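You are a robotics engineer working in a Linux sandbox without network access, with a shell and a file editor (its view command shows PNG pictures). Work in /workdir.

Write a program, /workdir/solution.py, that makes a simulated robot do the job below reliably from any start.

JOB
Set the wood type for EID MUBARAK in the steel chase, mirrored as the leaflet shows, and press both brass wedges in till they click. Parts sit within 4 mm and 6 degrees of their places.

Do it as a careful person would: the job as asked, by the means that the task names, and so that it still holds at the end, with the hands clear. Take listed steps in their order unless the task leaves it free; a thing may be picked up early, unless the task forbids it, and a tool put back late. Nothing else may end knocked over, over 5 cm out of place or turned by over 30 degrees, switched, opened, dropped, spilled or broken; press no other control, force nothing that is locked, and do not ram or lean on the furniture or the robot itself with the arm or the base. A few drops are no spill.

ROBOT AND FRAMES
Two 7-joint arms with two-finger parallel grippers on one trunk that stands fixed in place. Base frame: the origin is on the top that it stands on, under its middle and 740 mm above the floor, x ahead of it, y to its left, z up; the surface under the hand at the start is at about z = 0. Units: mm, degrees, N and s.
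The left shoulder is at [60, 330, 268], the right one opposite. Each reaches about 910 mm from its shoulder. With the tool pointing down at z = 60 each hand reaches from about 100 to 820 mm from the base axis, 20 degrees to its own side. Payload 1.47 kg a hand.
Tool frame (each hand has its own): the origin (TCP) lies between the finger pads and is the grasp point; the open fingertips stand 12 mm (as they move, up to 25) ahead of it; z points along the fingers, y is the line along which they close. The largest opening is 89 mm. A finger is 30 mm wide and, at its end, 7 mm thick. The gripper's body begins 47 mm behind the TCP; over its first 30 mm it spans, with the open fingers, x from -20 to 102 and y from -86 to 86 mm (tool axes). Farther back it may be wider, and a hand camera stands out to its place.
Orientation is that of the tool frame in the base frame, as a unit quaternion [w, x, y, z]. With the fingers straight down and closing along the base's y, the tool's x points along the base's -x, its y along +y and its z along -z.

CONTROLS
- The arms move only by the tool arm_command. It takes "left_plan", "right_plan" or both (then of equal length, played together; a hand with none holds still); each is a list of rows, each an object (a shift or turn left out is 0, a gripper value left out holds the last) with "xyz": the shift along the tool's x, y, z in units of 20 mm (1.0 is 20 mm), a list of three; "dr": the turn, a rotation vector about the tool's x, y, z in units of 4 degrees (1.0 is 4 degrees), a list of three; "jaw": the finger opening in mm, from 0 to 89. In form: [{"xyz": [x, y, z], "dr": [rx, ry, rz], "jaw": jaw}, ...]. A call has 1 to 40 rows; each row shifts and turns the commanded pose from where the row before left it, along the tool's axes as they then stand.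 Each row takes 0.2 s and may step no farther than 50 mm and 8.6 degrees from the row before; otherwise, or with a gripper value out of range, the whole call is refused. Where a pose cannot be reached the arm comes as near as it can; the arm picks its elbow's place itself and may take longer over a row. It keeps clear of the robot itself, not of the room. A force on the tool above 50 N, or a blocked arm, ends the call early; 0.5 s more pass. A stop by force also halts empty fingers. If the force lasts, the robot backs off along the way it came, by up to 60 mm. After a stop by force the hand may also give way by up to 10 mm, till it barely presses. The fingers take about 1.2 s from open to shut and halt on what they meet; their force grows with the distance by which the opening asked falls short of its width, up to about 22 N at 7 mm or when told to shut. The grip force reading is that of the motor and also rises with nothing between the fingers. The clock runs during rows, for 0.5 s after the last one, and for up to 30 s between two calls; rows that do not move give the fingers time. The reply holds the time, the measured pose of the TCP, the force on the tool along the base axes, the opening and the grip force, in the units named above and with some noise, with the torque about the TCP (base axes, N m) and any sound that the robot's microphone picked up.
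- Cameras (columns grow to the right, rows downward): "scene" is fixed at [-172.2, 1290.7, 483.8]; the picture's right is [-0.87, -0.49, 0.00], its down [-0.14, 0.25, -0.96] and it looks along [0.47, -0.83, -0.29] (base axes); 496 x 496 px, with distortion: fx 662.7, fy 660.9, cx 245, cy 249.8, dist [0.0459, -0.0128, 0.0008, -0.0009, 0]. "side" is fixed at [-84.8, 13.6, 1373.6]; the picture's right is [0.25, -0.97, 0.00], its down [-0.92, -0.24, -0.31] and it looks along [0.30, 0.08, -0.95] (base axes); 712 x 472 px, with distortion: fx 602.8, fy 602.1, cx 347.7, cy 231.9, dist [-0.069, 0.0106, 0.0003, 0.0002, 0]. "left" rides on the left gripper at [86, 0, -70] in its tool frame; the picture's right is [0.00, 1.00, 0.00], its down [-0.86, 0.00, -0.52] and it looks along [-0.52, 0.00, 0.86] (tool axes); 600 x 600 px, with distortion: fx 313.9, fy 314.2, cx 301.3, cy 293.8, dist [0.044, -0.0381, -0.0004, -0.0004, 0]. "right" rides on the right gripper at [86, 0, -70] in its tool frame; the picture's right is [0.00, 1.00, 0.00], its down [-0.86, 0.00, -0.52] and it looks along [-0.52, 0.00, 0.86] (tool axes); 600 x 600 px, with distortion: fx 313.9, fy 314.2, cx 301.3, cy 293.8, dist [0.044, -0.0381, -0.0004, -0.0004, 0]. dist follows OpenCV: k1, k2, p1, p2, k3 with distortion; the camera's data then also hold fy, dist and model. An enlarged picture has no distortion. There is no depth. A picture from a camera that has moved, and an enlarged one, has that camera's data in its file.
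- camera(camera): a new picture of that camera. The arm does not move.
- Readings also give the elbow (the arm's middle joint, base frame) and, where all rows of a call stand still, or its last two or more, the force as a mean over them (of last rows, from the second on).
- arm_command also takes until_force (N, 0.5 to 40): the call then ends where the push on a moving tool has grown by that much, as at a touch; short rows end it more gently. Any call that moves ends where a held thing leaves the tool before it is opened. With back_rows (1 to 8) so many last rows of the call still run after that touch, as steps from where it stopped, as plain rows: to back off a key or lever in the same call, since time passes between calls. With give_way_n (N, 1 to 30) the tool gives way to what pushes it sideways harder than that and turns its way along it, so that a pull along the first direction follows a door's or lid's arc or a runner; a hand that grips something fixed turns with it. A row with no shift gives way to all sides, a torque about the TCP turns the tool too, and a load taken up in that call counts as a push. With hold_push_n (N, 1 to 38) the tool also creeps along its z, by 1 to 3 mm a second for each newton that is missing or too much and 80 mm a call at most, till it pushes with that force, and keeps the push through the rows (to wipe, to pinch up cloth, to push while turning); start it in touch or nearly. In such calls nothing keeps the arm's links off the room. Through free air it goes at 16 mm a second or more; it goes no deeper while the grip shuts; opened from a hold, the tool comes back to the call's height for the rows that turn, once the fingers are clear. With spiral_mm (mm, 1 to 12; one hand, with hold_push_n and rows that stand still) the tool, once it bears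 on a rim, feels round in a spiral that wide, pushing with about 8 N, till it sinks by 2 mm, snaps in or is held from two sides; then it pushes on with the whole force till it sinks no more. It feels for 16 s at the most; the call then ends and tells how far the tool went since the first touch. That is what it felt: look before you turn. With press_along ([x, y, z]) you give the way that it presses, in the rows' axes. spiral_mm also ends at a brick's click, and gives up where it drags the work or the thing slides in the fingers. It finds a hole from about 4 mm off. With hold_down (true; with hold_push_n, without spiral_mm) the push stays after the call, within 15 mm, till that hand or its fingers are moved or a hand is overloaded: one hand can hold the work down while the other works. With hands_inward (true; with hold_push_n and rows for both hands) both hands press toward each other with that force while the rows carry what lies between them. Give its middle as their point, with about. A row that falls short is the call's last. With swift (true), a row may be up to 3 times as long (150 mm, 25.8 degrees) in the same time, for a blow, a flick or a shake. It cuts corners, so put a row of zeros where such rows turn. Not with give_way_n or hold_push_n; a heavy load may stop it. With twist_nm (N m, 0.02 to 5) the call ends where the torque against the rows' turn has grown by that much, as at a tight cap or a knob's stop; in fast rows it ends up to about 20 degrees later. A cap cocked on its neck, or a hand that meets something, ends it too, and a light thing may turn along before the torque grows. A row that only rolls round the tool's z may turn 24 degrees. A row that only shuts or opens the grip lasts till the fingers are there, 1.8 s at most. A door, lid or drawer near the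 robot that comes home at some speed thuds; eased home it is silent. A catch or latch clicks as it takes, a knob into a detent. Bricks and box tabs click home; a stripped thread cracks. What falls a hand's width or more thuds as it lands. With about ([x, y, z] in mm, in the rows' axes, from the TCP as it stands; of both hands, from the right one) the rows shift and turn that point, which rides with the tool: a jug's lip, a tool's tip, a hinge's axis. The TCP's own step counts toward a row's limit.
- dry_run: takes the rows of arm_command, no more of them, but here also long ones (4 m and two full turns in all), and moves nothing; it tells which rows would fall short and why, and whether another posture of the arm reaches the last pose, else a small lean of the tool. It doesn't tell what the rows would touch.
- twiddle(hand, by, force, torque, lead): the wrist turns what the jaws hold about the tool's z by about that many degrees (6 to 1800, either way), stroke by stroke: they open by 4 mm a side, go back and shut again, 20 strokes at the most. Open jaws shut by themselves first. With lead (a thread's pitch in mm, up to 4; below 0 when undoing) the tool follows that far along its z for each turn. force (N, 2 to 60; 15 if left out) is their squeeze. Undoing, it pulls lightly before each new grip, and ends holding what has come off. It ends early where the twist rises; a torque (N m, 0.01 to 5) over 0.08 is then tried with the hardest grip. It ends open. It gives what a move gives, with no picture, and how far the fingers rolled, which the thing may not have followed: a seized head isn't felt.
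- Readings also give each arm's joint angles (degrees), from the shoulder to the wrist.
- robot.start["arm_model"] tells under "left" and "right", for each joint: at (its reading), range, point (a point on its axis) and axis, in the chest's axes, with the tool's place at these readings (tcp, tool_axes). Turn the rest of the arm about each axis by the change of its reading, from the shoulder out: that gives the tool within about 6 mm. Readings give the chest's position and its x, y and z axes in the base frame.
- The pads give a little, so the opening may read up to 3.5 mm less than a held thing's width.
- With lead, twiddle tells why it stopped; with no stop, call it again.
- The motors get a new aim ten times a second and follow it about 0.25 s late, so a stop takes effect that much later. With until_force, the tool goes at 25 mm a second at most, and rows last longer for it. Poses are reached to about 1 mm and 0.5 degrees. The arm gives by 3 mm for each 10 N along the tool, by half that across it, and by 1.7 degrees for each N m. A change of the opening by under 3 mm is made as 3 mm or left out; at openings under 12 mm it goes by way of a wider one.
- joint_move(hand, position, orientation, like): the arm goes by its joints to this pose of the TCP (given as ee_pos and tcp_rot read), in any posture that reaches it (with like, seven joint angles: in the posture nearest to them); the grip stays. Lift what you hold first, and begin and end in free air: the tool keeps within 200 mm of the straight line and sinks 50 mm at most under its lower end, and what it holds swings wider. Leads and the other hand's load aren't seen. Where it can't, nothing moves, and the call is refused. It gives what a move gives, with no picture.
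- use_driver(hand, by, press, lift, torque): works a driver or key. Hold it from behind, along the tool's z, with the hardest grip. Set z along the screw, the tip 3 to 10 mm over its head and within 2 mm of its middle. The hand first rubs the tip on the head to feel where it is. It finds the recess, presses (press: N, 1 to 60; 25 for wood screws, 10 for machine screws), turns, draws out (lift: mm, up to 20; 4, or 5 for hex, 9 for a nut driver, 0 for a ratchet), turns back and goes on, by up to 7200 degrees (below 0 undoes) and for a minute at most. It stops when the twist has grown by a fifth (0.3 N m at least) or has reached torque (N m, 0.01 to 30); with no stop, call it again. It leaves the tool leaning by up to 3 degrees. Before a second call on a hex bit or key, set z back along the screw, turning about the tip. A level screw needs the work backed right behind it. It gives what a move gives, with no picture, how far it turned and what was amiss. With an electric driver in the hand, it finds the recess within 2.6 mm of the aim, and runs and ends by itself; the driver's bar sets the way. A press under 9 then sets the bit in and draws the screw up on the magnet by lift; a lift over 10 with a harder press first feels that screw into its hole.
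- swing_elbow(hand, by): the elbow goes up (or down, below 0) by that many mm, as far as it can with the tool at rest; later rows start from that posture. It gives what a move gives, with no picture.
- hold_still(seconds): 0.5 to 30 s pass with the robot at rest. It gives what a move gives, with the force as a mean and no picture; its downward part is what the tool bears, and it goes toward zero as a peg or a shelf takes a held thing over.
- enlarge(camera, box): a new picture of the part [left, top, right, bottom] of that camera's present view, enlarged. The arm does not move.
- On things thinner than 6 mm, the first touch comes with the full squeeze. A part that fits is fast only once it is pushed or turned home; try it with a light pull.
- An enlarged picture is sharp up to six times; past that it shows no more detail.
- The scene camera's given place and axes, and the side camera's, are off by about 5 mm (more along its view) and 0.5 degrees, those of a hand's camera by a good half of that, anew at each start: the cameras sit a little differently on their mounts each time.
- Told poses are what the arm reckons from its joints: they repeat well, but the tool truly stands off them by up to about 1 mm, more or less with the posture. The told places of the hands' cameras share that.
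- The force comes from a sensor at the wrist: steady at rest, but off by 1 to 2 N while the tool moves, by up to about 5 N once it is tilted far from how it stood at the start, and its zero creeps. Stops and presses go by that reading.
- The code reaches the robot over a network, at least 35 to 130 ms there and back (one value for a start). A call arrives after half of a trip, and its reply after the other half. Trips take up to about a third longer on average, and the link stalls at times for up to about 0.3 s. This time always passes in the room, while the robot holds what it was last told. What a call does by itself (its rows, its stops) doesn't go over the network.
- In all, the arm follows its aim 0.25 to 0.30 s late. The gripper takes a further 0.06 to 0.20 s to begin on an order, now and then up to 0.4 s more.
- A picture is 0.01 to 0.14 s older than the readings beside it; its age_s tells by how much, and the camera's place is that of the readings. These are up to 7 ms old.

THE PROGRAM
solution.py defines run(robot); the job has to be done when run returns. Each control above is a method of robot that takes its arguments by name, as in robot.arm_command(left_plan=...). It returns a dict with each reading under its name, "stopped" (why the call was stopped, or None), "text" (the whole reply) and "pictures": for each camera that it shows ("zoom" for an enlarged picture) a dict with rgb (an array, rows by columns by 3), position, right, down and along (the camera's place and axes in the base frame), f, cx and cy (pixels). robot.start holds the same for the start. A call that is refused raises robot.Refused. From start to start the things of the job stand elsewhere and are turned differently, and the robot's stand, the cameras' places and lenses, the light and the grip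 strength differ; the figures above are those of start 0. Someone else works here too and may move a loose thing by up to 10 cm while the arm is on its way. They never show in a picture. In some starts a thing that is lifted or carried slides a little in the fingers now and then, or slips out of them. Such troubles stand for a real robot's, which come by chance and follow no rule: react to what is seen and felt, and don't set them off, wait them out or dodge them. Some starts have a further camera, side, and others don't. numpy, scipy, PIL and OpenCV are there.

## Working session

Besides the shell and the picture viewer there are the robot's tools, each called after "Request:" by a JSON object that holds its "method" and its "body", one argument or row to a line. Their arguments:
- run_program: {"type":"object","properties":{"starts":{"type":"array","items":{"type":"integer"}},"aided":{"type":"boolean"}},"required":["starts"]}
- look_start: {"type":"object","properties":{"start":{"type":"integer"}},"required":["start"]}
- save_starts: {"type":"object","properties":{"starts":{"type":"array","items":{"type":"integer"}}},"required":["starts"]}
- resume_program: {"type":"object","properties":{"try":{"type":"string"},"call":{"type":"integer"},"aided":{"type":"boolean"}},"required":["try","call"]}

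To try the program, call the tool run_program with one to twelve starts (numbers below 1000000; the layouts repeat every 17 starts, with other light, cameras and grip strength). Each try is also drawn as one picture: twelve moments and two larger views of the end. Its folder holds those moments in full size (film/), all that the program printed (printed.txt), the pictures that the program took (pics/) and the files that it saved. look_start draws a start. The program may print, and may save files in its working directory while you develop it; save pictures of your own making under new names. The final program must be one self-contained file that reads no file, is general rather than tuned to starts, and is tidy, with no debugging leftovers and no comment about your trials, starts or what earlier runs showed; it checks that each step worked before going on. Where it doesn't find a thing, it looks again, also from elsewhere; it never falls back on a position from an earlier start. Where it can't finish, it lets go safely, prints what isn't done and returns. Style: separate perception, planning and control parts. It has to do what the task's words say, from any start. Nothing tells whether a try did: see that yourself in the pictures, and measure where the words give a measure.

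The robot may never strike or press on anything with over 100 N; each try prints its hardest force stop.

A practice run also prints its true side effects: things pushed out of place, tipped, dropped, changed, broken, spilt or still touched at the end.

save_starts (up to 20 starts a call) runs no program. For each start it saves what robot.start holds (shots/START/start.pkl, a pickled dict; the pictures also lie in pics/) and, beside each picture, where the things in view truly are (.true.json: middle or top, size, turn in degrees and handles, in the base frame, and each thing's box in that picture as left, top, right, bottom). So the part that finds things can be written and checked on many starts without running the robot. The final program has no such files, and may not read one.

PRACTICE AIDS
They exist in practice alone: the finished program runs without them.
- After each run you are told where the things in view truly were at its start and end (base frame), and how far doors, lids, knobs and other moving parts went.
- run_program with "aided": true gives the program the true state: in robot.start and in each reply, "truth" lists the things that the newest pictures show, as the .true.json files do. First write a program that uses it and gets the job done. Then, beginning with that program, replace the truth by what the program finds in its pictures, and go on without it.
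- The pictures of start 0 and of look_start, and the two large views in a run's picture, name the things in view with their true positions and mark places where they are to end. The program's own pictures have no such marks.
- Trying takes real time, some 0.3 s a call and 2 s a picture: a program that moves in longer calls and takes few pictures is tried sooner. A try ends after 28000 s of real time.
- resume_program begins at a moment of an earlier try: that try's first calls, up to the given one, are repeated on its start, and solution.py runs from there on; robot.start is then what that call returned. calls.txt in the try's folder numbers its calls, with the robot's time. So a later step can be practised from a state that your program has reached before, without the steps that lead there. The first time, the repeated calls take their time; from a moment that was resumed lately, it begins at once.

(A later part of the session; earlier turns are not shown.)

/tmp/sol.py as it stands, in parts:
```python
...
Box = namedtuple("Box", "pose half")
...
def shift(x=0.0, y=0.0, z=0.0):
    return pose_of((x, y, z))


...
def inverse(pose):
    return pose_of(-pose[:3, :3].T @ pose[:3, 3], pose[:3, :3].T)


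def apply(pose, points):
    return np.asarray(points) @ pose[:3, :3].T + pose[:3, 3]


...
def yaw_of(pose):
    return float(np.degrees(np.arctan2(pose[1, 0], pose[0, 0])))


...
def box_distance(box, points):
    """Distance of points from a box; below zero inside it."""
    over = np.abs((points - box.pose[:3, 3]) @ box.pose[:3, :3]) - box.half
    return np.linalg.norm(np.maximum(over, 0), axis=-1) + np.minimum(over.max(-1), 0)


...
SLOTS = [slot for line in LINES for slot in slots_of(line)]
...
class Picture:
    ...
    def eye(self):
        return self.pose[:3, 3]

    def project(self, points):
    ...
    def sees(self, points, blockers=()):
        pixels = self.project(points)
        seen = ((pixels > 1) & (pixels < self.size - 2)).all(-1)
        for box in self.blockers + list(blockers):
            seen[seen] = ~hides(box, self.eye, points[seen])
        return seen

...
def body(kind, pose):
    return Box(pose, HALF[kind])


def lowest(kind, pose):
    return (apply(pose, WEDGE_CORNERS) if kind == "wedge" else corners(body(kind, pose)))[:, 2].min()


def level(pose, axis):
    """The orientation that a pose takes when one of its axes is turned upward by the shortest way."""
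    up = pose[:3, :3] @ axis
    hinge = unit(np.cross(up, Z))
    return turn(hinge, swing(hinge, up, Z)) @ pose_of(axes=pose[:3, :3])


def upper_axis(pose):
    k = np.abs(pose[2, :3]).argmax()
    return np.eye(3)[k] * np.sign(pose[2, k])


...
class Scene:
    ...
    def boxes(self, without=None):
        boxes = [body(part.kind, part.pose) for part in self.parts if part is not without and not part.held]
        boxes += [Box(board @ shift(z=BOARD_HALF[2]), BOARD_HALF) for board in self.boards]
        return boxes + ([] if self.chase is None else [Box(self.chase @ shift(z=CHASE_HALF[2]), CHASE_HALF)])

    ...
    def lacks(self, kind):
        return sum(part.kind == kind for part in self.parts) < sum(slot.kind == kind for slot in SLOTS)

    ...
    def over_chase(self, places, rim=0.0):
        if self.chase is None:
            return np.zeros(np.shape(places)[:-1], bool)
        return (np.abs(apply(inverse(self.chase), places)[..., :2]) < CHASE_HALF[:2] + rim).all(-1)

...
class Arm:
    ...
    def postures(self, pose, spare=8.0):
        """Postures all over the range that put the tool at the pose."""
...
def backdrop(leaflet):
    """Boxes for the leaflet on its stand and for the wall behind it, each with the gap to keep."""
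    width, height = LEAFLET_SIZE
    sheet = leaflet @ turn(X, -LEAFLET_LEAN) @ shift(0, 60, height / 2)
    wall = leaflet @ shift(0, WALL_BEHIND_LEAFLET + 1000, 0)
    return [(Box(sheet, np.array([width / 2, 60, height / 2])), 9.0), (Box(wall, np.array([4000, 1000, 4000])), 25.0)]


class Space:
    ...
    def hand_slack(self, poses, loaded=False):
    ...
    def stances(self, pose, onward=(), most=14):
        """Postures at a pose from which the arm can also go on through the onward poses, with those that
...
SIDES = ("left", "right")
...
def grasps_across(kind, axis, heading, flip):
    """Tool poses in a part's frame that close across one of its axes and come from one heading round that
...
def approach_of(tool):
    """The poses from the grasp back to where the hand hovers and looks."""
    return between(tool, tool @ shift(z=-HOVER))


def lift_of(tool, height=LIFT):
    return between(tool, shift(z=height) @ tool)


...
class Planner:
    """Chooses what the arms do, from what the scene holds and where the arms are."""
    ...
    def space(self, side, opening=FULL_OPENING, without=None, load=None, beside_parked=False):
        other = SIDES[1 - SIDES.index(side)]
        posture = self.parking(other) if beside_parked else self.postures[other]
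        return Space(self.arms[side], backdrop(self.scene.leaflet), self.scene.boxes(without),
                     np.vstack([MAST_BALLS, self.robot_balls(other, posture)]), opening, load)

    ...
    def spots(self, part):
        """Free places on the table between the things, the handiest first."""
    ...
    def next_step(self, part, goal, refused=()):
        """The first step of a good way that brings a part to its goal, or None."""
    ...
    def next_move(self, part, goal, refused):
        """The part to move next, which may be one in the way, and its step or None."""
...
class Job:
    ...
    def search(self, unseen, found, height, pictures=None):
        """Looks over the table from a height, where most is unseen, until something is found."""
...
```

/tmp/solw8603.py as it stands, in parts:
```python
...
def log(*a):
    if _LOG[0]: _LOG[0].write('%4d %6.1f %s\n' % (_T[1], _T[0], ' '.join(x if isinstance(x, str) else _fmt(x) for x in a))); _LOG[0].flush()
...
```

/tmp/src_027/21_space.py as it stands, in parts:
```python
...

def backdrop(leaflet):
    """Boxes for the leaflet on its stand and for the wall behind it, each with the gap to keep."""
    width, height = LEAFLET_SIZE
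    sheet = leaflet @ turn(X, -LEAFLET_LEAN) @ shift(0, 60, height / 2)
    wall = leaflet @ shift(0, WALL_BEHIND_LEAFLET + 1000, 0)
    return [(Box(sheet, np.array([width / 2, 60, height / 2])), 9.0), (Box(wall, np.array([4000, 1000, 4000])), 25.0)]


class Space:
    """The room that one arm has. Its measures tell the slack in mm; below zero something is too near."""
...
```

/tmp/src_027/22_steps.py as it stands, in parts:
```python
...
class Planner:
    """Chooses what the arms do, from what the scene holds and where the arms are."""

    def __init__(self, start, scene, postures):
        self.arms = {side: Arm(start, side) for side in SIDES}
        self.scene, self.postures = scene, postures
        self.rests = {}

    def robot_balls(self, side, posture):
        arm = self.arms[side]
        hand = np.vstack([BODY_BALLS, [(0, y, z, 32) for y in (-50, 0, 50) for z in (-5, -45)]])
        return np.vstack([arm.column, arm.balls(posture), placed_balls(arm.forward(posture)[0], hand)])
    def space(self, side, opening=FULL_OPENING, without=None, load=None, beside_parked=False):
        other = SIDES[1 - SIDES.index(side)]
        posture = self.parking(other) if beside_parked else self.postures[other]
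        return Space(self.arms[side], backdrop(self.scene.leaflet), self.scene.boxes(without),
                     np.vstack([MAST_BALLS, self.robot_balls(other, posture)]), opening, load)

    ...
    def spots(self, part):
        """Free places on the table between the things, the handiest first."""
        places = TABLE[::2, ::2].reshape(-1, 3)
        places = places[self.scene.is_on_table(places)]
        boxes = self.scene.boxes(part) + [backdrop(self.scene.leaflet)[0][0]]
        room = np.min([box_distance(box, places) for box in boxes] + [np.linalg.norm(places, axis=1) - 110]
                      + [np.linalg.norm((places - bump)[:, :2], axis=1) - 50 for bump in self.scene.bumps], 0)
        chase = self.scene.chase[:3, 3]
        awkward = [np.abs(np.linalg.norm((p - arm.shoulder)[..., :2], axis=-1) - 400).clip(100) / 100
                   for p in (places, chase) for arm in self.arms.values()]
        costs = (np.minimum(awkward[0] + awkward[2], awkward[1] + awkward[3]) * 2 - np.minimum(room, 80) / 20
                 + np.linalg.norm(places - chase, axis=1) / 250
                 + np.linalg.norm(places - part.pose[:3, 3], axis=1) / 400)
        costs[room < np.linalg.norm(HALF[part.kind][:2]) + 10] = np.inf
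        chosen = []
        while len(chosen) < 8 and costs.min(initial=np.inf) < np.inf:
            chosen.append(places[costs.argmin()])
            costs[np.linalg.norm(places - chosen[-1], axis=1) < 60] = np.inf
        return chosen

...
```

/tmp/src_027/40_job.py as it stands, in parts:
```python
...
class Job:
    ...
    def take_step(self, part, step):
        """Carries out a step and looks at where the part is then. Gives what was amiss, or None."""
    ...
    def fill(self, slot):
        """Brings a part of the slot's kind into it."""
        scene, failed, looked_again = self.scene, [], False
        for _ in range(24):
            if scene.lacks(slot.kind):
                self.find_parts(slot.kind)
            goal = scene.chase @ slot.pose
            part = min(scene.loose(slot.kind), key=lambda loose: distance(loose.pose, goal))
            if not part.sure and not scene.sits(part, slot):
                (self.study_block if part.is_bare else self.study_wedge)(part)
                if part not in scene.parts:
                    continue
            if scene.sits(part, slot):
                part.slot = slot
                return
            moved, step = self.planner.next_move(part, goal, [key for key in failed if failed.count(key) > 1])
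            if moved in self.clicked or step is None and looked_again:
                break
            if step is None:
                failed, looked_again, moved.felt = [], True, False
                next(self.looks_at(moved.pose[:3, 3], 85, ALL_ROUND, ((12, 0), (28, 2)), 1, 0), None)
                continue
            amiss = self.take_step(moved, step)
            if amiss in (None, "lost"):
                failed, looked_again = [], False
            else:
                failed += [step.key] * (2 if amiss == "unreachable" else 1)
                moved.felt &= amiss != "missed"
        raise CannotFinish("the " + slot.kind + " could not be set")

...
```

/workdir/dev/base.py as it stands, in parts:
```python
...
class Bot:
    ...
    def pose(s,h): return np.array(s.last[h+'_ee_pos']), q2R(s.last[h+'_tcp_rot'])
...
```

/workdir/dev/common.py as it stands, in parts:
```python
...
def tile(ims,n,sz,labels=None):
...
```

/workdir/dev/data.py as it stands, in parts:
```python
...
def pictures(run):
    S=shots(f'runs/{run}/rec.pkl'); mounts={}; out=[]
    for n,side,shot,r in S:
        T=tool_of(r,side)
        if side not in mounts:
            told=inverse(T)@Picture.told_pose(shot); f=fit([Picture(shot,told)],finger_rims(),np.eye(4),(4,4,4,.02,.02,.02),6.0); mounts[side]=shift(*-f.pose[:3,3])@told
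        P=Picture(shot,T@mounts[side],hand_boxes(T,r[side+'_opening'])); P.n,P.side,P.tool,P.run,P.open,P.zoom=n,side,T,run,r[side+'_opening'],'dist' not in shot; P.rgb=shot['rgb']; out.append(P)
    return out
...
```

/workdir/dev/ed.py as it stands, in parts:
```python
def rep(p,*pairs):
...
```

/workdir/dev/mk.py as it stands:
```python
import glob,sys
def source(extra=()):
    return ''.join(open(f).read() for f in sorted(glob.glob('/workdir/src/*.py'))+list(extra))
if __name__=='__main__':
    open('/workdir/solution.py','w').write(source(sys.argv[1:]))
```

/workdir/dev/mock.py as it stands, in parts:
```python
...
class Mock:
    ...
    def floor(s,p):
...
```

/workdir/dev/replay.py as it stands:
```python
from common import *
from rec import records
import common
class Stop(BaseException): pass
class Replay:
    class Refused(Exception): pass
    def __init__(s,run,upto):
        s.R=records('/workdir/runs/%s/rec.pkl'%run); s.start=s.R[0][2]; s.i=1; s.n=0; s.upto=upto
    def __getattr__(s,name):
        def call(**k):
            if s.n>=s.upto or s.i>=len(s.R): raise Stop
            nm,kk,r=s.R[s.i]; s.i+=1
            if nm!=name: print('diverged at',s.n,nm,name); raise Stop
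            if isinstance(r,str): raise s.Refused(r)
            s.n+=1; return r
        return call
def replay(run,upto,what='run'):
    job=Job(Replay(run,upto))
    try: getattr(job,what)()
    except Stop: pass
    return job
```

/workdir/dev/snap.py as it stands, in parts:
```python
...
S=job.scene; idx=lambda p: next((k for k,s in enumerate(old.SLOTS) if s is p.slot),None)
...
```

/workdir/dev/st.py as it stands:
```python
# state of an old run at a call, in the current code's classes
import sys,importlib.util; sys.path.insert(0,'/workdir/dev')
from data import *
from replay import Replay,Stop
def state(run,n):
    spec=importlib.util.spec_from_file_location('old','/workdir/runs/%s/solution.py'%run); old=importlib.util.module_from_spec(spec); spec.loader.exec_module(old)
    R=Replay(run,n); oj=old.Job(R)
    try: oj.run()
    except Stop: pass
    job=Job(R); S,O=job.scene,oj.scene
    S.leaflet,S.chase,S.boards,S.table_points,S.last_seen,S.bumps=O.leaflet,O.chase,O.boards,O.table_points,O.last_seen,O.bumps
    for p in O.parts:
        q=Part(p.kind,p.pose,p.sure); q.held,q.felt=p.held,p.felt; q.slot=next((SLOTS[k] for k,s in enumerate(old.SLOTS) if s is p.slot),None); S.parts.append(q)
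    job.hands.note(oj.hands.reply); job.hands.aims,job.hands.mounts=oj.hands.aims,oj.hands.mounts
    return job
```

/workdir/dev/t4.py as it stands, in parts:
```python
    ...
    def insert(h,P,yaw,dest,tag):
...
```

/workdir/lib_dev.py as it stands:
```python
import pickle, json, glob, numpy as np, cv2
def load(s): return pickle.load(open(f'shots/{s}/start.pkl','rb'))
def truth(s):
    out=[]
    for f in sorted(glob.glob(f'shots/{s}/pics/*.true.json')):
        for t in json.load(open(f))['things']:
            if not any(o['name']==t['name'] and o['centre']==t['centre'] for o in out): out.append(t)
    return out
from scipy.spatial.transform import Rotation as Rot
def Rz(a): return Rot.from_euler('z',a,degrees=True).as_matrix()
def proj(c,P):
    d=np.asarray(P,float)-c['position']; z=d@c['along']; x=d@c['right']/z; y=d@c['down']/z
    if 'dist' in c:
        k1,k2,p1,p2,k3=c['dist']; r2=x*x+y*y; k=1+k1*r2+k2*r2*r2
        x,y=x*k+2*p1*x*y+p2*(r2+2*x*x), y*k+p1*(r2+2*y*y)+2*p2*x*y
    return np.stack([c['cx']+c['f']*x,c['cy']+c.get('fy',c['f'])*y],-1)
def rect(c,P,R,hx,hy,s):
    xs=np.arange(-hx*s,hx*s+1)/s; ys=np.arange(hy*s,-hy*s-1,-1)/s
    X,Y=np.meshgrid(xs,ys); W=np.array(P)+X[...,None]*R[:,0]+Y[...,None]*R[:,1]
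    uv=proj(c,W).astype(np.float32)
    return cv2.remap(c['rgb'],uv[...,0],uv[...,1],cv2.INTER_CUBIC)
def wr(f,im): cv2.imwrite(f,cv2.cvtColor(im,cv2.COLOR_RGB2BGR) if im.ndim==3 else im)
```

View /tmp/a.png

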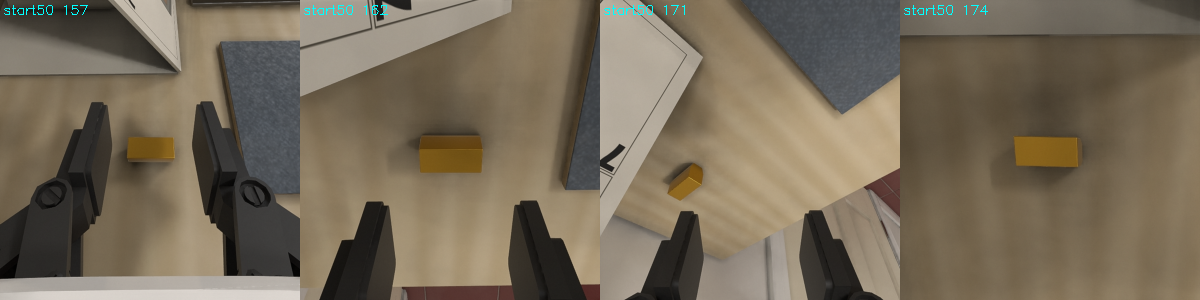

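View /workdir/runs/027_start50/film.png

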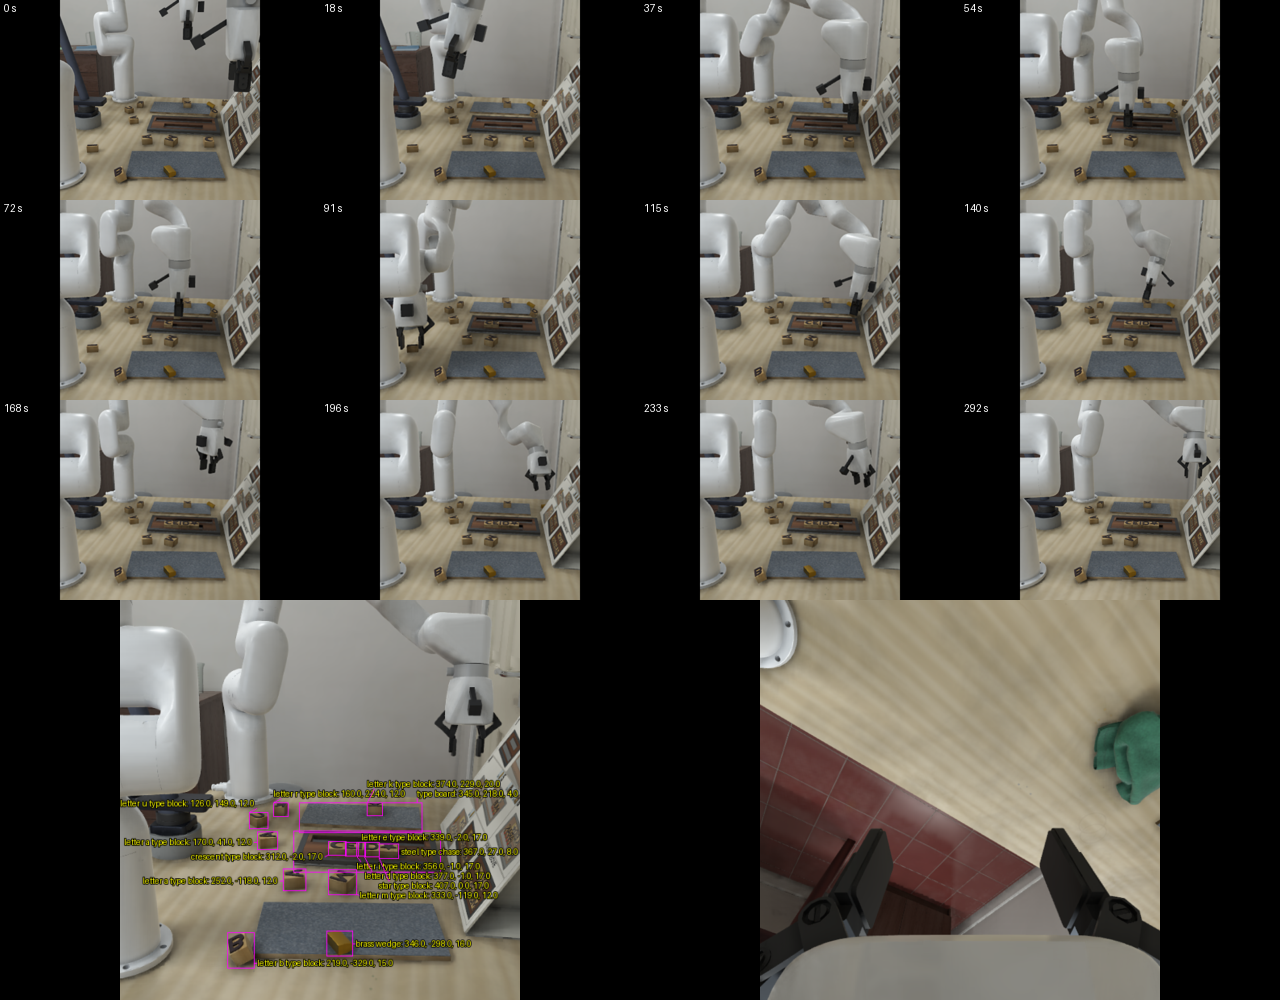

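```bash
cd /workdir && cat > /tmp/t.py <<'E'
import sys; sys.path.insert(0,'/workdir/dev')
from st import *
job=state('027_start50',174); S=job.scene; PL=job.planner
print(S.leaflet.round(1)); w=[p for p in S.parts if p.kind=='wedge']
for p in w: print(p.pose.round(2),apply(inverse(S.leaflet),p.pose[:3,3]))
part=min(w,key=lambda p:-p.pose[0,3])
print('spots',[s[:2] for s in PL.spots(part)])
for heading in (0,15,30,45,60,345,330,315,300):
  for flip in (0,1):
    poses,costs=grasps_across('wedge',1,heading,flip)
    if not len(poses): print(heading,flip,'none'); continue
    out=[]
    for side in SIDES:
        sp=PL.space(side,34+7,part,beside_parked=True); sl=sp.hand_slack(part.pose@poses)
        k=np.where(sl>0,costs,1e3-sl).argmin(); pick=part.pose@poses[k]
        a=sp.hand_slack(approach_of(pick)).min(); l=sp.hand_slack(lift_of(pick)).min()
        st=sp.stances(pick,approach_of(pick))
        out.append('%s slack %.1f appr %.1f lift %.1f post %d/%d'%(side,sl[k],a,l,len(st[0]),len(sp.arm.postures(pick))))
    print(heading,flip,(part.pose@poses[0])[:3,2].round(2),(part.pose@poses[0])[:3,0].round(2),*out)
E
python3 /tmp/t.py
```

```text
Traceback (most recent call last):
  File "/tmp/t.py", line 3, in <module>
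    job=state('027_start50',174); S=job.scene; PL=job.planner
  File "/workdir/dev/st.py", line 8, in state
    try: oj.run()
         ~~~~~~^^
  File "/workdir/runs/027_start50/solution.py", line 2455, in run
    self.set_line(line)
    ~~~~~~~~~~~~~^^^^^^
  File "/workdir/runs/027_start50/solution.py", line 2449, in set_line
    self.fill(empty[0])
    ~~~~~~~~~^^^^^^^^^^
  File "/workdir/runs/027_start50/solution.py", line 2510, in g
    try: r = f(self, *a, **k)
             ~^^^^^^^^^^^^^^^
  File "/workdir/runs/027_start50/solution.py", line 2408, in fill
    raise CannotFinish("the " + slot.kind + " could not be set")
old.CannotFinish: the wedge could not be set
```

```bash
cd /workdir && sed -i 's/    except Stop: pass/    except (Stop,old.CannotFinish): pass/' dev/st.py && python3 /tmp/t.py
```

```text
[[ -0.   1.   0. 515.]
 [ -1.  -0.   0. -24.]
 [  0.   0.   1.   0.]
 [  0.   0.   0.   1.]]
[[  -0.     -0.55   -0.84  346.03]
 [  -0.      0.84   -0.55 -297.36]
 [   1.      0.     -0.     15.31]
 [   0.      0.      0.      1.  ]] [ 276.82 -163.23   15.31]
[[  0.02  -1.    -0.   618.01]
 [  1.     0.02   0.   242.87]
 [ -0.    -0.     1.    10.15]
 [  0.     0.     0.     1.  ]] [-268.98   97.38   10.15]
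spots [array([560., 272.]), array([ 144., -128.]), array([448., -96.]), array([176., -64.]), array([  96., -176.]), array([512., 224.]), array([384., -80.]), array([192., 112.])]
0 0 [ 0. -0. -1.] [-0.02 -1.    0.  ] left slack -46.0 appr -44.6 lift -45.6 post 14/55 right slack -46.0 appr -44.6 lift -45.6 post 0/0
0 1 [ 0. -0. -1.] [ 0.02  1.   -0.  ] left slack -11.2 appr -11.2 lift -11.2 post 14/55 right slack -11.2 appr -11.2 lift -11.2 post 0/0
15 0 [-0.01 -0.26 -0.97] [-0.02 -0.97  0.26] left slack -16.7 appr -11.2 lift -16.7 post 14/61 right slack -16.7 appr -11.2 lift -16.7 post 0/0
15 1 [-0.01 -0.26 -0.97] [ 0.02  0.97 -0.26] left slack -11.2 appr -11.2 lift -11.2 post 14/61 right slack -11.2 appr -11.2 lift -11.2 post 0/0
30 0 [-0.01 -0.5  -0.87] [-0.02 -0.87  0.5 ] left slack -11.2 appr -11.2 lift -11.2 post 14/60 right slack -11.2 appr -11.2 lift -11.2 post 0/0
30 1 [-0.01 -0.5  -0.87] [ 0.02  0.87 -0.5 ] left slack -11.2 appr -11.2 lift -11.2 post 14/60 right slack -11.2 appr -11.2 lift -11.2 post 0/0
45 0 [-0.01 -0.71 -0.71] [-0.01 -0.71  0.71] left slack -11.2 appr -11.2 lift -11.2 post 14/47 right slack -11.2 appr -11.2 lift -11.2 post 0/0
45 1 [-0.01 -0.71 -0.71] [ 0.01  0.71 -0.71] left slack -11.2 appr -11.2 lift -11.2 post 14/47 right slack -11.2 appr -11.2 lift -11.2 post 0/0
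60 0 [-0.02 -0.87 -0.5 ] [-0.01 -0.5   0.87] left slack -11.2 appr -11.2 lift -11.2 post 14/41 right slack -11.2 appr -11.2 lift -11.2 post 0/0
60 1 [-0.02 -0.87 -0.5 ] [ 0.01  0.5  -0.87] left slack -30.0 appr -18.0 lift -11.2 post 14/44 right slack -30.0 appr -18.0 lift -11.2 post 0/0
345 0 [ 0.01  0.26 -0.97] [-0.02 -0.97 -0.26] left slack -68.2 appr -56.6 lift -57.2 post 0/37 right slack -68.2 appr -56.6 lift -57.2 post 0/0
345 1 [ 0.01  0.26 -0.97] [0.02 0.97 0.26] left slack -42.9 appr -36.0 lift -36.6 post 0/37 right slack -42.9 appr -36.0 lift -36.6 post 0/0
330 0 [ 0.01  0.5  -0.87] [-0.02 -0.87 -0.5 ] left slack -82.5 appr -72.1 lift -71.5 post 0/37 right slack -82.5 appr -72.1 lift -71.5 post 0/25
330 1 [ 0.01  0.5  -0.87] [0.02 0.87 0.5 ] left slack -58.0 appr -61.5 lift -47.0 post 0/37 right slack -58.0 appr -61.5 lift -47.0 post 0/25
315 0 [ 0.01  0.71 -0.71] [-0.01 -0.71 -0.71] left slack -75.9 appr -86.4 lift -86.9 post 0/38 right slack -75.9 appr -86.4 lift -86.9 post 0/33
315 1 [ 0.01  0.71 -0.71] [0.01 0.71 0.71] left slack -73.0 appr -82.8 lift -67.0 post 0/40 right slack -73.0 appr -82.8 lift -67.0 post 0/30
300 0 [ 0.02  0.87 -0.5 ] [-0.01 -0.5  -0.87] left slack -88.4 appr -98.3 lift -88.4 post 0/32 right slack -88.4 appr -98.3 lift -88.4 post 0/34
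300 1 [ 0.02  0.87 -0.5 ] [0.01 0.5  0.87] left slack -89.9 appr -99.6 lift -89.9 post 0/31 right slack -89.9 appr -99.6 lift -89.9 post 0/34
```

```bash
cd /workdir && cat > /tmp/t.py <<'E'
import sys; sys.path.insert(0,'/workdir/dev')
from st import *
leafs=pickle.load(open('/workdir/dev/leafs.pkl','rb'))
print({k:(v[:2,3].round().tolist(),round(yaw_of(v))) for k,v in (leafs.items() if isinstance(leafs,dict) else enumerate(leafs))})
ims=[];labs=[]
for s in range(44,56):
    run='027_start%d'%s; L=leafs[s%17]
    line=lambda y,z=0: apply(L,np.array([(x,y,z) for x in np.arange(-600,601,10.)]))
    best=None
    for P in pictures(run):
        p=line(190); l=apply(inverse(L),p); ok=P.sees(p,[backdrop(L)[0][0]])&(np.abs(l[:,0])>215)
        sc=ok.sum()*(1.0 if P.eye[2]>200 else 1.3)
        if best is None or sc>best[0]: best=(sc,P)
    P=best[1]; im=np.clip(P.rgb*1.3,0,255).astype(np.uint8).copy()
    for y,col in ((150,(0,255,0)),(190,(255,0,0)),(230,(0,0,255))):
        p=line(y); 
        for u in P.project(p[P.sees(p)]): cv2.circle(im,(int(u[0]),int(u[1])),2,col,-1)
    ims.append(im); labs.append('%d %d'%(s,P.n))
wr('/tmp/a.png',tile(ims,4,400,labs))
E
python3 /tmp/t.py
```

```text
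{0: ([517.0, 190.0], -90), 1: ([536.0, 96.0], -90), 2: ([525.0, -13.0], -90), 3: ([514.0, -5.0], -91), 4: ([512.0, -16.0], -90), 5: ([475.0, 97.0], -91), 6: ([523.0, 115.0], -90), 7: ([517.0, -8.0], -90), 8: ([646.0, 190.0], -135), 9: ([523.0, 150.0], -91), 10: ([511.0, 17.0], -86), 11: ([526.0, -11.0], -90), 12: ([644.0, 196.0], -135), 13: ([520.0, 193.0], -90), 14: ([518.0, 192.0], -89), 15: ([499.0, 219.0], -92), 16: ([512.0, -27.0], -90)}
```

View /tmp/a.png

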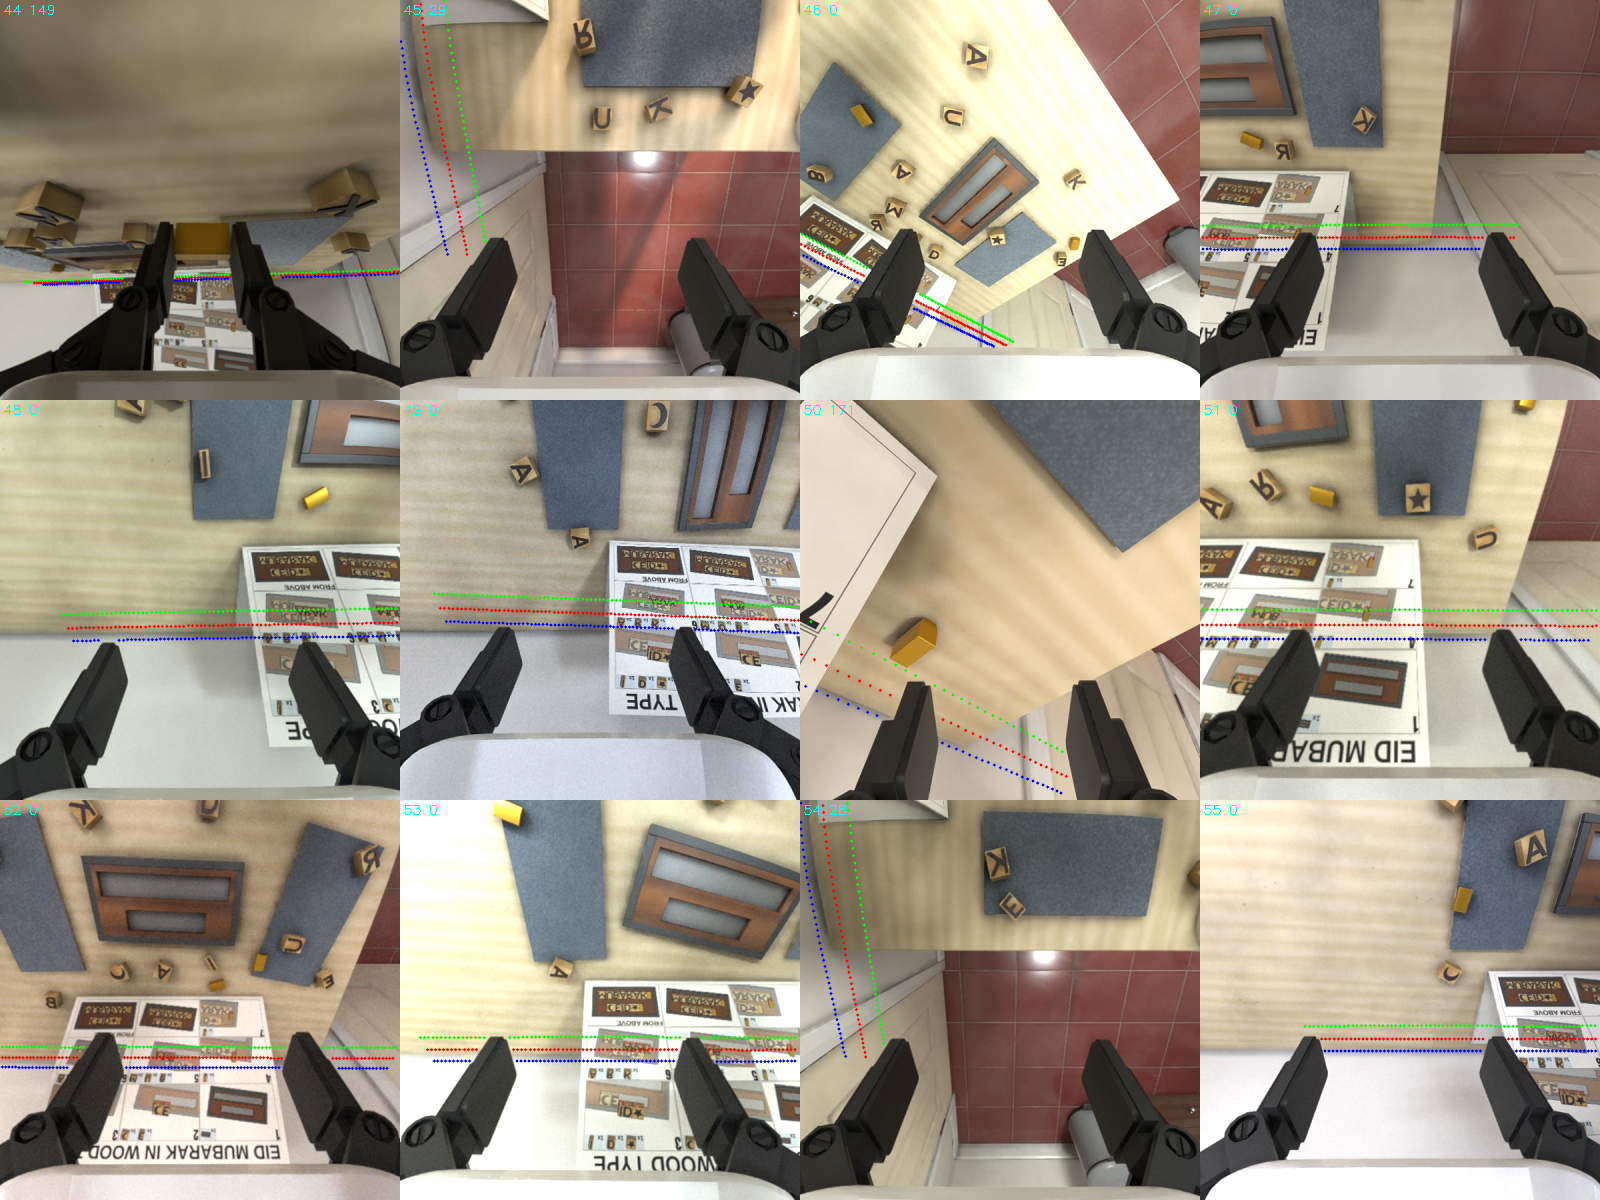

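```bash
cd /workdir && for r in 020 024 027; do for d in runs/${r}_start*; do python3 - $d <<'E'
import re,sys,numpy as np
L=open(sys.argv[1]+'/log.txt').read().split('\n')
for i,l in enumerate(L):
    m=re.search(r'< take_step (\w+)\??\(([-\d.]+) ([-\d.]+) ([-\d.]+) yaw ([-\d.]+).*=> (missed|elsewhere)',l)
    if m:
        for l2 in L[i+1:]:
            n=re.search(r'> take_step %s\??\(([-\d.]+) ([-\d.]+) ([-\d.]+) yaw ([-\d.]+)'%m[1],l2)
            if n:
                a=np.array([float(x) for x in m.groups()[1:5]]); b=np.array([float(x) for x in n.groups()])
                d=np.linalg.norm((a-b)[:2])
                if d>15: print(sys.argv[1][5:],l[:4],m[1],m[6],a,'->',b,'d %.0f dir %.0f'%(d,np.degrees(np.arctan2(*(b-a)[1::-1]))))
                break
E
done; done
```

```text
020_start20   70 E elsewhere [430.  317.4  19.6  47.5] -> [377.  291.4  19.5  65.8] d 59 dir -154
020_start22   87 I elsewhere [ 150.1 -172.2   11.5   67.3] -> [ 186.4 -222.2   11.5   68.6] d 62 dir -54
024_start32  136 star missed [111.7 471.5  11.5 123.7] -> [165.5 524.2  11.5 123.5] d 75 dir 44
024_start34  206 wedge missed [367.5  96.2  10.2  77.6] -> [317.2 119.4  10.2  77. ] d 55 dir 155
024_start35  122 star missed [114.8 137.8  11.5 153.2] -> [141.4 183.5  11.5 153.2] d 53 dir 60
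024_start36  134 star missed [513.4 324.8  11.5  72.3] -> [ 143.5 -246.1   19.5   39.2] d 680 dir -123
024_start36  146 star elsewhere [ 143.5 -246.1   19.5   39.2] -> [582.2 340.4  11.5  72. ] d 732 dir 53
024_start37   90 D missed [150.   78.8  11.5 171.6] -> [216.3  45.5  11.6 171.8] d 74 dir -27
024_start42  153 wedge missed [553.1 261.7   7.3  62. ] -> [509.9 230.9   7.3 149.6] d 53 dir -145
024_start43  314 A elsewhere [ 270.8 -147.5   19.5 -103.6] -> [ 256.2 -173.3   19.5 -105.8] d 30 dir -120
027_start47   78 I missed [586.1 -63.9  11.5 155. ] -> [498.9 -41.9  11.5 145.7] d 90 dir 166
027_start47  216 wedge elsewhere [372.3 252.6  15.4 -89.9] -> [230.4 104.8   7.3 -53.3] d 205 dir -134
027_start49  399 wedge missed [160.8  79.8  11.1 -12.4] -> [149.7 175.3  10.3 -12.7] d 96 dir 97
027_start54  277 A missed [ 281.1 -199.3   19.6  -38.1] -> [ 328.4 -243.4   19.6  -49.2] d 65 dir -43
```

```bash
cd /workdir && sed -n 150,260p dev/mock.py | grep -n "def move\|moved\|def main\|__main__" ; cat > dev/mc_moved.py <<'E'
# planner-only: parts moved by 50-100 mm; is there a step?
import sys; sys.path.insert(0,'/workdir/dev')
from mock import *
lays=[int(a) for a in sys.argv[2:]]; N=int(sys.argv[1]); out=[]
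for lay in lays:
    m=Mock(lay); rng=np.random.default_rng(lay); S=Scene(); S.leaflet,S.chase,S.boards,S.parts=m.leaflet,m.chase,m.boards,m.parts
    S.table_points=[p.pose[:2,3] for p in S.parts]; PL=Planner(m.st,S,dict(m.q)); n=risky=bad=0
    while n<N:
        p=S.parts[rng.integers(14)]; old=p.pose; a=rng.uniform(0,6.283); d=rng.uniform(50,100)
        new=shift(*old[:3,3]+d*np.array([np.cos(a),np.sin(a),0]))@level(old,upper_axis(old)); p.pose=new
        p.pose=shift(z=m.floor(p)-lowest(p.kind,p.pose))@p.pose; x=p.pose[:3,3]; l=apply(inverse(S.leaflet),x)
        ok=l[1]<180 and not(abs(l[0])<235 and l[1]>-25) and x[0]>20 and np.hypot(*x[:2])>95 and min(np.linalg.norm((x-A.shoulder)[:2]) for A in PL.arms.values())>95 and all(box_distance(body(o.kind,o.pose),x)>28 for o in S.parts if o is not p) and not S.over_chase(x,25)
        if ok:
            n+=1
            if l[1]>-70 or np.hypot(*x[:2])<170 or min(np.linalg.norm((x-A.shoulder)[:2]) for A in PL.arms.values())<170 or x[0]<90:
                risky+=1; slot=[s for s in SLOTS if s.kind==p.kind][0]; t=time.time()
                st=PL.next_step(p,S.chase@slot.pose)
                if st is None: bad+=1; out.append((lay,S.parts.index(p),p.pose)); print('  none',lay,p.kind,x.round(),'leaf',l[:2].round(),'yaw %.0f'%(yaw_of(inverse(S.leaflet)@p.pose)),'up',upper_axis(p.pose),'%.0fs'%(time.time()-t),flush=True)
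        p.pose=old
    print('layout',lay,n,'risky',risky,'bad',bad,flush=True)
pickle.dump(out,open('/tmp/mc_moved_%d.pkl'%lays[0],'wb'))
E
(OMP_NUM_THREADS=1 python3 dev/mc_moved.py 60 0 1 2 3 4 5 6 7 8 > /tmp/mc1.txt 2>&1 &) ; OMP_NUM_THREADS=1 timeout 560 python3 dev/mc_moved.py 60 9 10 11 12 13 14 15 16 > /tmp/mc2.txt 2>&1; cat /tmp/mc1.txt /tmp/mc2.txt
```

```text
6:            if c: p=c[s.rng.integers(len(c))]; s.throw(p,p.pose[:3,3],100); s.moves-=1; s.event('moved',p.kind)
45:if __name__=='__main__':
  none 0 crescent [612. -47.  12.] leaf [237.  95.] yaw 172 up [0. 0. 1.] 36s
  none 0 crescent [613. -67.  12.] leaf [257.  96.] yaw 172 up [0. 0. 1.] 34s
layout 0 60 risky 18 bad 2
layout 1 60 risky 22 bad 0
layout 2 60 risky 27 bad 0
  none 3 D [96. 15. 12.] leaf [ -11. -418.] yaw -98 up [0. 0. 1.] 49s
layout 3 60 risky 24 bad 1
layout 9 60 risky 25 bad 0
layout 10 60 risky 23 bad 0
layout 11 60 risky 29 bad 0
layout 12 60 risky 7 bad 0
layout 13 60 risky 18 bad 0
```

```bash
cd /workdir && cat > /tmp/e.py <<'E'
import sys; sys.path.insert(0,'dev')
from ed import rep
rep('src/21_space.py',
'''def backdrop(leaflet):
    """Boxes for the leaflet on its stand and for the wall behind it, each with the gap to keep."""
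''','''def backdrop(leaflet, tight=False):
    """Boxes for the leaflet on its stand and for the wall behind it, each with the gap to keep."""
    sheet_gap, wall_gap = (5.0, 0.0) if tight else (9.0, 25.0)
''',
'''    return [(Box(sheet, np.array([width / 2, 60, height / 2])), 9.0), (Box(wall, np.array([4000, 1000, 4000])), 25.0)]
''','''    return [(Box(sheet, np.array([width / 2, 60, height / 2])), sheet_gap),
            (Box(wall, np.array([4000, 1000, 4000])), wall_gap)]
''')
rep('src/22_steps.py',
'''    """Chooses what the arms do, from what the scene holds and where the arms are."""
''','''    """Chooses what the arms do, from what the scene holds and where the arms are.
    While it plans tightly, a hand may come nearer to the leaflet and the wall."""
''',
'''        self.rests = {}
''','''        self.rests, self.tight = {}, False
''',
'''        return Space(self.arms[side], backdrop(self.scene.leaflet), self.scene.boxes(without),
''','''        return Space(self.arms[side], backdrop(self.scene.leaflet, self.tight), self.scene.boxes(without),
''',
'''        costs = (np.minimum(awkward[0] + awkward[2], awkward[1] + awkward[3]) * 2 - np.minimum(room, 80) / 20
                 + np.linalg.norm(places - chase, axis=1) / 250
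''','''        cornered = np.maximum(apply(inverse(self.scene.leaflet), places)[:, 1] + 40, 0)
        costs = (np.minimum(awkward[0] + awkward[2], awkward[1] + awkward[3]) * 2 - np.minimum(room, 80) / 20
                 + cornered / 25 + np.linalg.norm(places - chase, axis=1) / 250
''')
rep('src/40_job.py',
'''        for _ in range(24):
            if scene.lacks(slot.kind):
''','''        for _ in range(24):
            self.planner.tight = looked_again
            if scene.lacks(slot.kind):
''')
E
python3 /tmp/e.py; cat /tmp/mc1.txt /tmp/mc2.txt; grep -n "def fill" -A36 src/40_job.py
```

```text
  none 0 crescent [612. -47.  12.] leaf [237.  95.] yaw 172 up [0. 0. 1.] 36s
  none 0 crescent [613. -67.  12.] leaf [257.  96.] yaw 172 up [0. 0. 1.] 34s
layout 0 60 risky 18 bad 2
layout 1 60 risky 22 bad 0
layout 2 60 risky 27 bad 0
  none 3 D [96. 15. 12.] leaf [ -11. -418.] yaw -98 up [0. 0. 1.] 49s
layout 3 60 risky 24 bad 1
layout 9 60 risky 25 bad 0
layout 10 60 risky 23 bad 0
layout 11 60 risky 29 bad 0
layout 12 60 risky 7 bad 0
layout 13 60 risky 18 bad 0
428:    def fill(self, slot):
429-        """Brings a part of the slot's kind into it."""
430-        scene, failed, looked_again = self.scene, [], False
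431-        for _ in range(24):
432-            self.planner.tight = looked_again
433-            if scene.lacks(slot.kind):
434-                self.find_parts(slot.kind)
435-            goal = scene.chase @ slot.pose
436-            part = min(scene.loose(slot.kind), key=lambda loose: distance(loose.pose, goal))
437-            if not part.sure and not scene.sits(part, slot):
438-                (self.study_block if part.is_bare else self.study_wedge)(part)
439-                if part not in scene.parts:
440-                    continue
441-            if scene.sits(part, slot):
442-                part.slot = slot
443-                return
444-            moved, step = self.planner.next_move(part, goal, [key for key in failed if failed.count(key) > 1])
445-            if moved in self.clicked or step is None and looked_again:
446-                break
447-            if step is None:
448-                failed, looked_again, moved.felt = [], True, False
449-                next(self.looks_at(moved.pose[:3, 3], 85, ALL_ROUND, ((12, 0), (28, 2)), 1, 0), None)
450-                continue
451-            amiss = self.take_step(moved, step)
452-            if amiss in (None, "lost"):
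453-                failed, looked_again = [], False
454-            else:
455-                failed += [step.key] * (2 if amiss == "unreachable" else 1)
456-                moved.felt &= amiss != "missed"
457-        raise CannotFinish("the " + slot.kind + " could not be set")
458-
459-    def press(self, wedge):
460-        """Presses a wedge home with the shut fingertips; tells whether it clicked."""
461-        hands = self.hands
462-        for force in PRESS_FORCES:
463-            for side, posture, touch in self.planner.pressing(wedge)[:6]:
464-                above, near, heard = shift(z=CLEAR_HEIGHT) @ touch, shift(z=5) @ touch, len(hands.sounds)
```

```bash
cd /workdir && pkill -f mc_moved; cat > /tmp/e.py <<'E'
import sys; sys.path.insert(0,'dev')
from ed import rep
rep('src/40_job.py',
'''            self.planner.tight = looked_again
            if scene.lacks(slot.kind):
''','''            if scene.lacks(slot.kind):
''',
'''            moved, step = self.planner.next_move(part, goal, [key''','''            self.planner.tight = looked_again
            moved, step = self.planner.next_move(part, goal, [key''',
'''            amiss = self.take_step(moved, step)
''','''            amiss = self.take_step(moved, step)
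            self.planner.tight = False
''',
'''        """Brings a part of the slot's kind into it."""
''','''        """Brings a part of the slot's kind into it. Where there is no step, it looks again and plans tightly."""
''')
E
python3 /tmp/e.py; cat > /tmp/t.py <<'E'
import sys; sys.path.insert(0,'/workdir/dev')
from st import *
import time
job=state('027_start50',174); S=job.scene; PL=job.planner
part=min([p for p in S.parts if p.kind=='wedge'],key=lambda p:-p.pose[0,3])
PL.tight=True; t=time.time()
m,st=PL.next_move(part,S.chase@SLOTS[5].pose,[]); print(time.time()-t,st and (st.cost,st.key,st.posture.round()))
print('spots',[s[:2] for s in PL.spots(part)])
E
python3 /tmp/t.py; sed -i 's/^                st=PL.next_step(p,S.chase@slot.pose)/                PL.tight=False; st=PL.next_move(p,S.chase@slot.pose,[])[1]\n                if st is None: PL.tight=True; st=PL.next_move(p,S.chase@slot.pose,[])[1]; print("  tight",lay,p.kind,x.round(),st and st.key,flush=True)/' dev/mc_moved.py
OMP_NUM_THREADS=1 nohup setsid python3 dev/mc_moved.py 100 0 1 2 3 4 5 6 7 8 > /tmp/mc1.txt 2>&1 &
OMP_NUM_THREADS=1 nohup setsid python3 dev/mc_moved.py 100 9 10 11 12 13 14 15 16 > /tmp/mc2.txt 2>&1 &
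cat dev/snap.py dev/resume.py
```

```text
0.4603114128112793 (np.float64(13.533261263994586), ('left', (1, 15, 1), True), array([ 24.,  27., -24., 104.,  32.,  56.,  71.]))
spots [array([ 144., -128.]), array([448., -96.]), array([176., -64.]), array([  96., -176.]), array([384., -80.]), array([192., 112.]), array([288., -80.]), array([ 384., -144.])]
# snap.py RUN CALL : the job's state at that call, for dev/resume.py
import sys,pickle,importlib.util; sys.path.insert(0,'/workdir/dev')
from replay import Replay,Stop
run,n=sys.argv[1],int(sys.argv[2])
spec=importlib.util.spec_from_file_location('old','/workdir/runs/%s/solution.py'%run); old=importlib.util.module_from_spec(spec); spec.loader.exec_module(old)
R=Replay(run,n); job=old.Job(R)
try: job.run()
except Stop: pass
S=job.scene; idx=lambda p: next((k for k,s in enumerate(old.SLOTS) if s is p.slot),None)
pickle.dump(dict(start=R.start,leaflet=S.leaflet,chase=S.chase,boards=S.boards,points=S.table_points,mounts=job.hands.mounts,last=getattr(S,'last_seen',{}),
   parts=[(p.kind,p.pose,p.sure,idx(p),p.held) for p in S.parts]),open('/workdir/state.pkl','wb'))
print(R.n,[(p.kind,idx(p),p.held) for p in S.parts])

def _resumed(robot):
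    st = _pickle.load(open('/workdir/state.pkl', 'rb')); now = robot.start; robot.start = st['start']
    job = Job(robot); job.hands.note(robot.hold_still(seconds=0.5)); job.hands.aims = {s: job.hands.tool(s) for s in SIDES}; job.hands.mounts = st['mounts']
    S = job.scene; S.leaflet, S.chase, S.boards, S.table_points, S.last_seen = st['leaflet'], st['chase'], st['boards'], st['points'], st['last']
    for kind, pose, sure, k, held in st['parts']:
        p = Part(kind, pose, sure); p.slot = None if k is None else SLOTS[k]; S.parts.append(p)
    return job
def _run(robot):
    job = _resumed(robot)
    try: EXPERIMENT(job)
    except CannotFinish as e: print('cannot', e)
    job.let_go()
```

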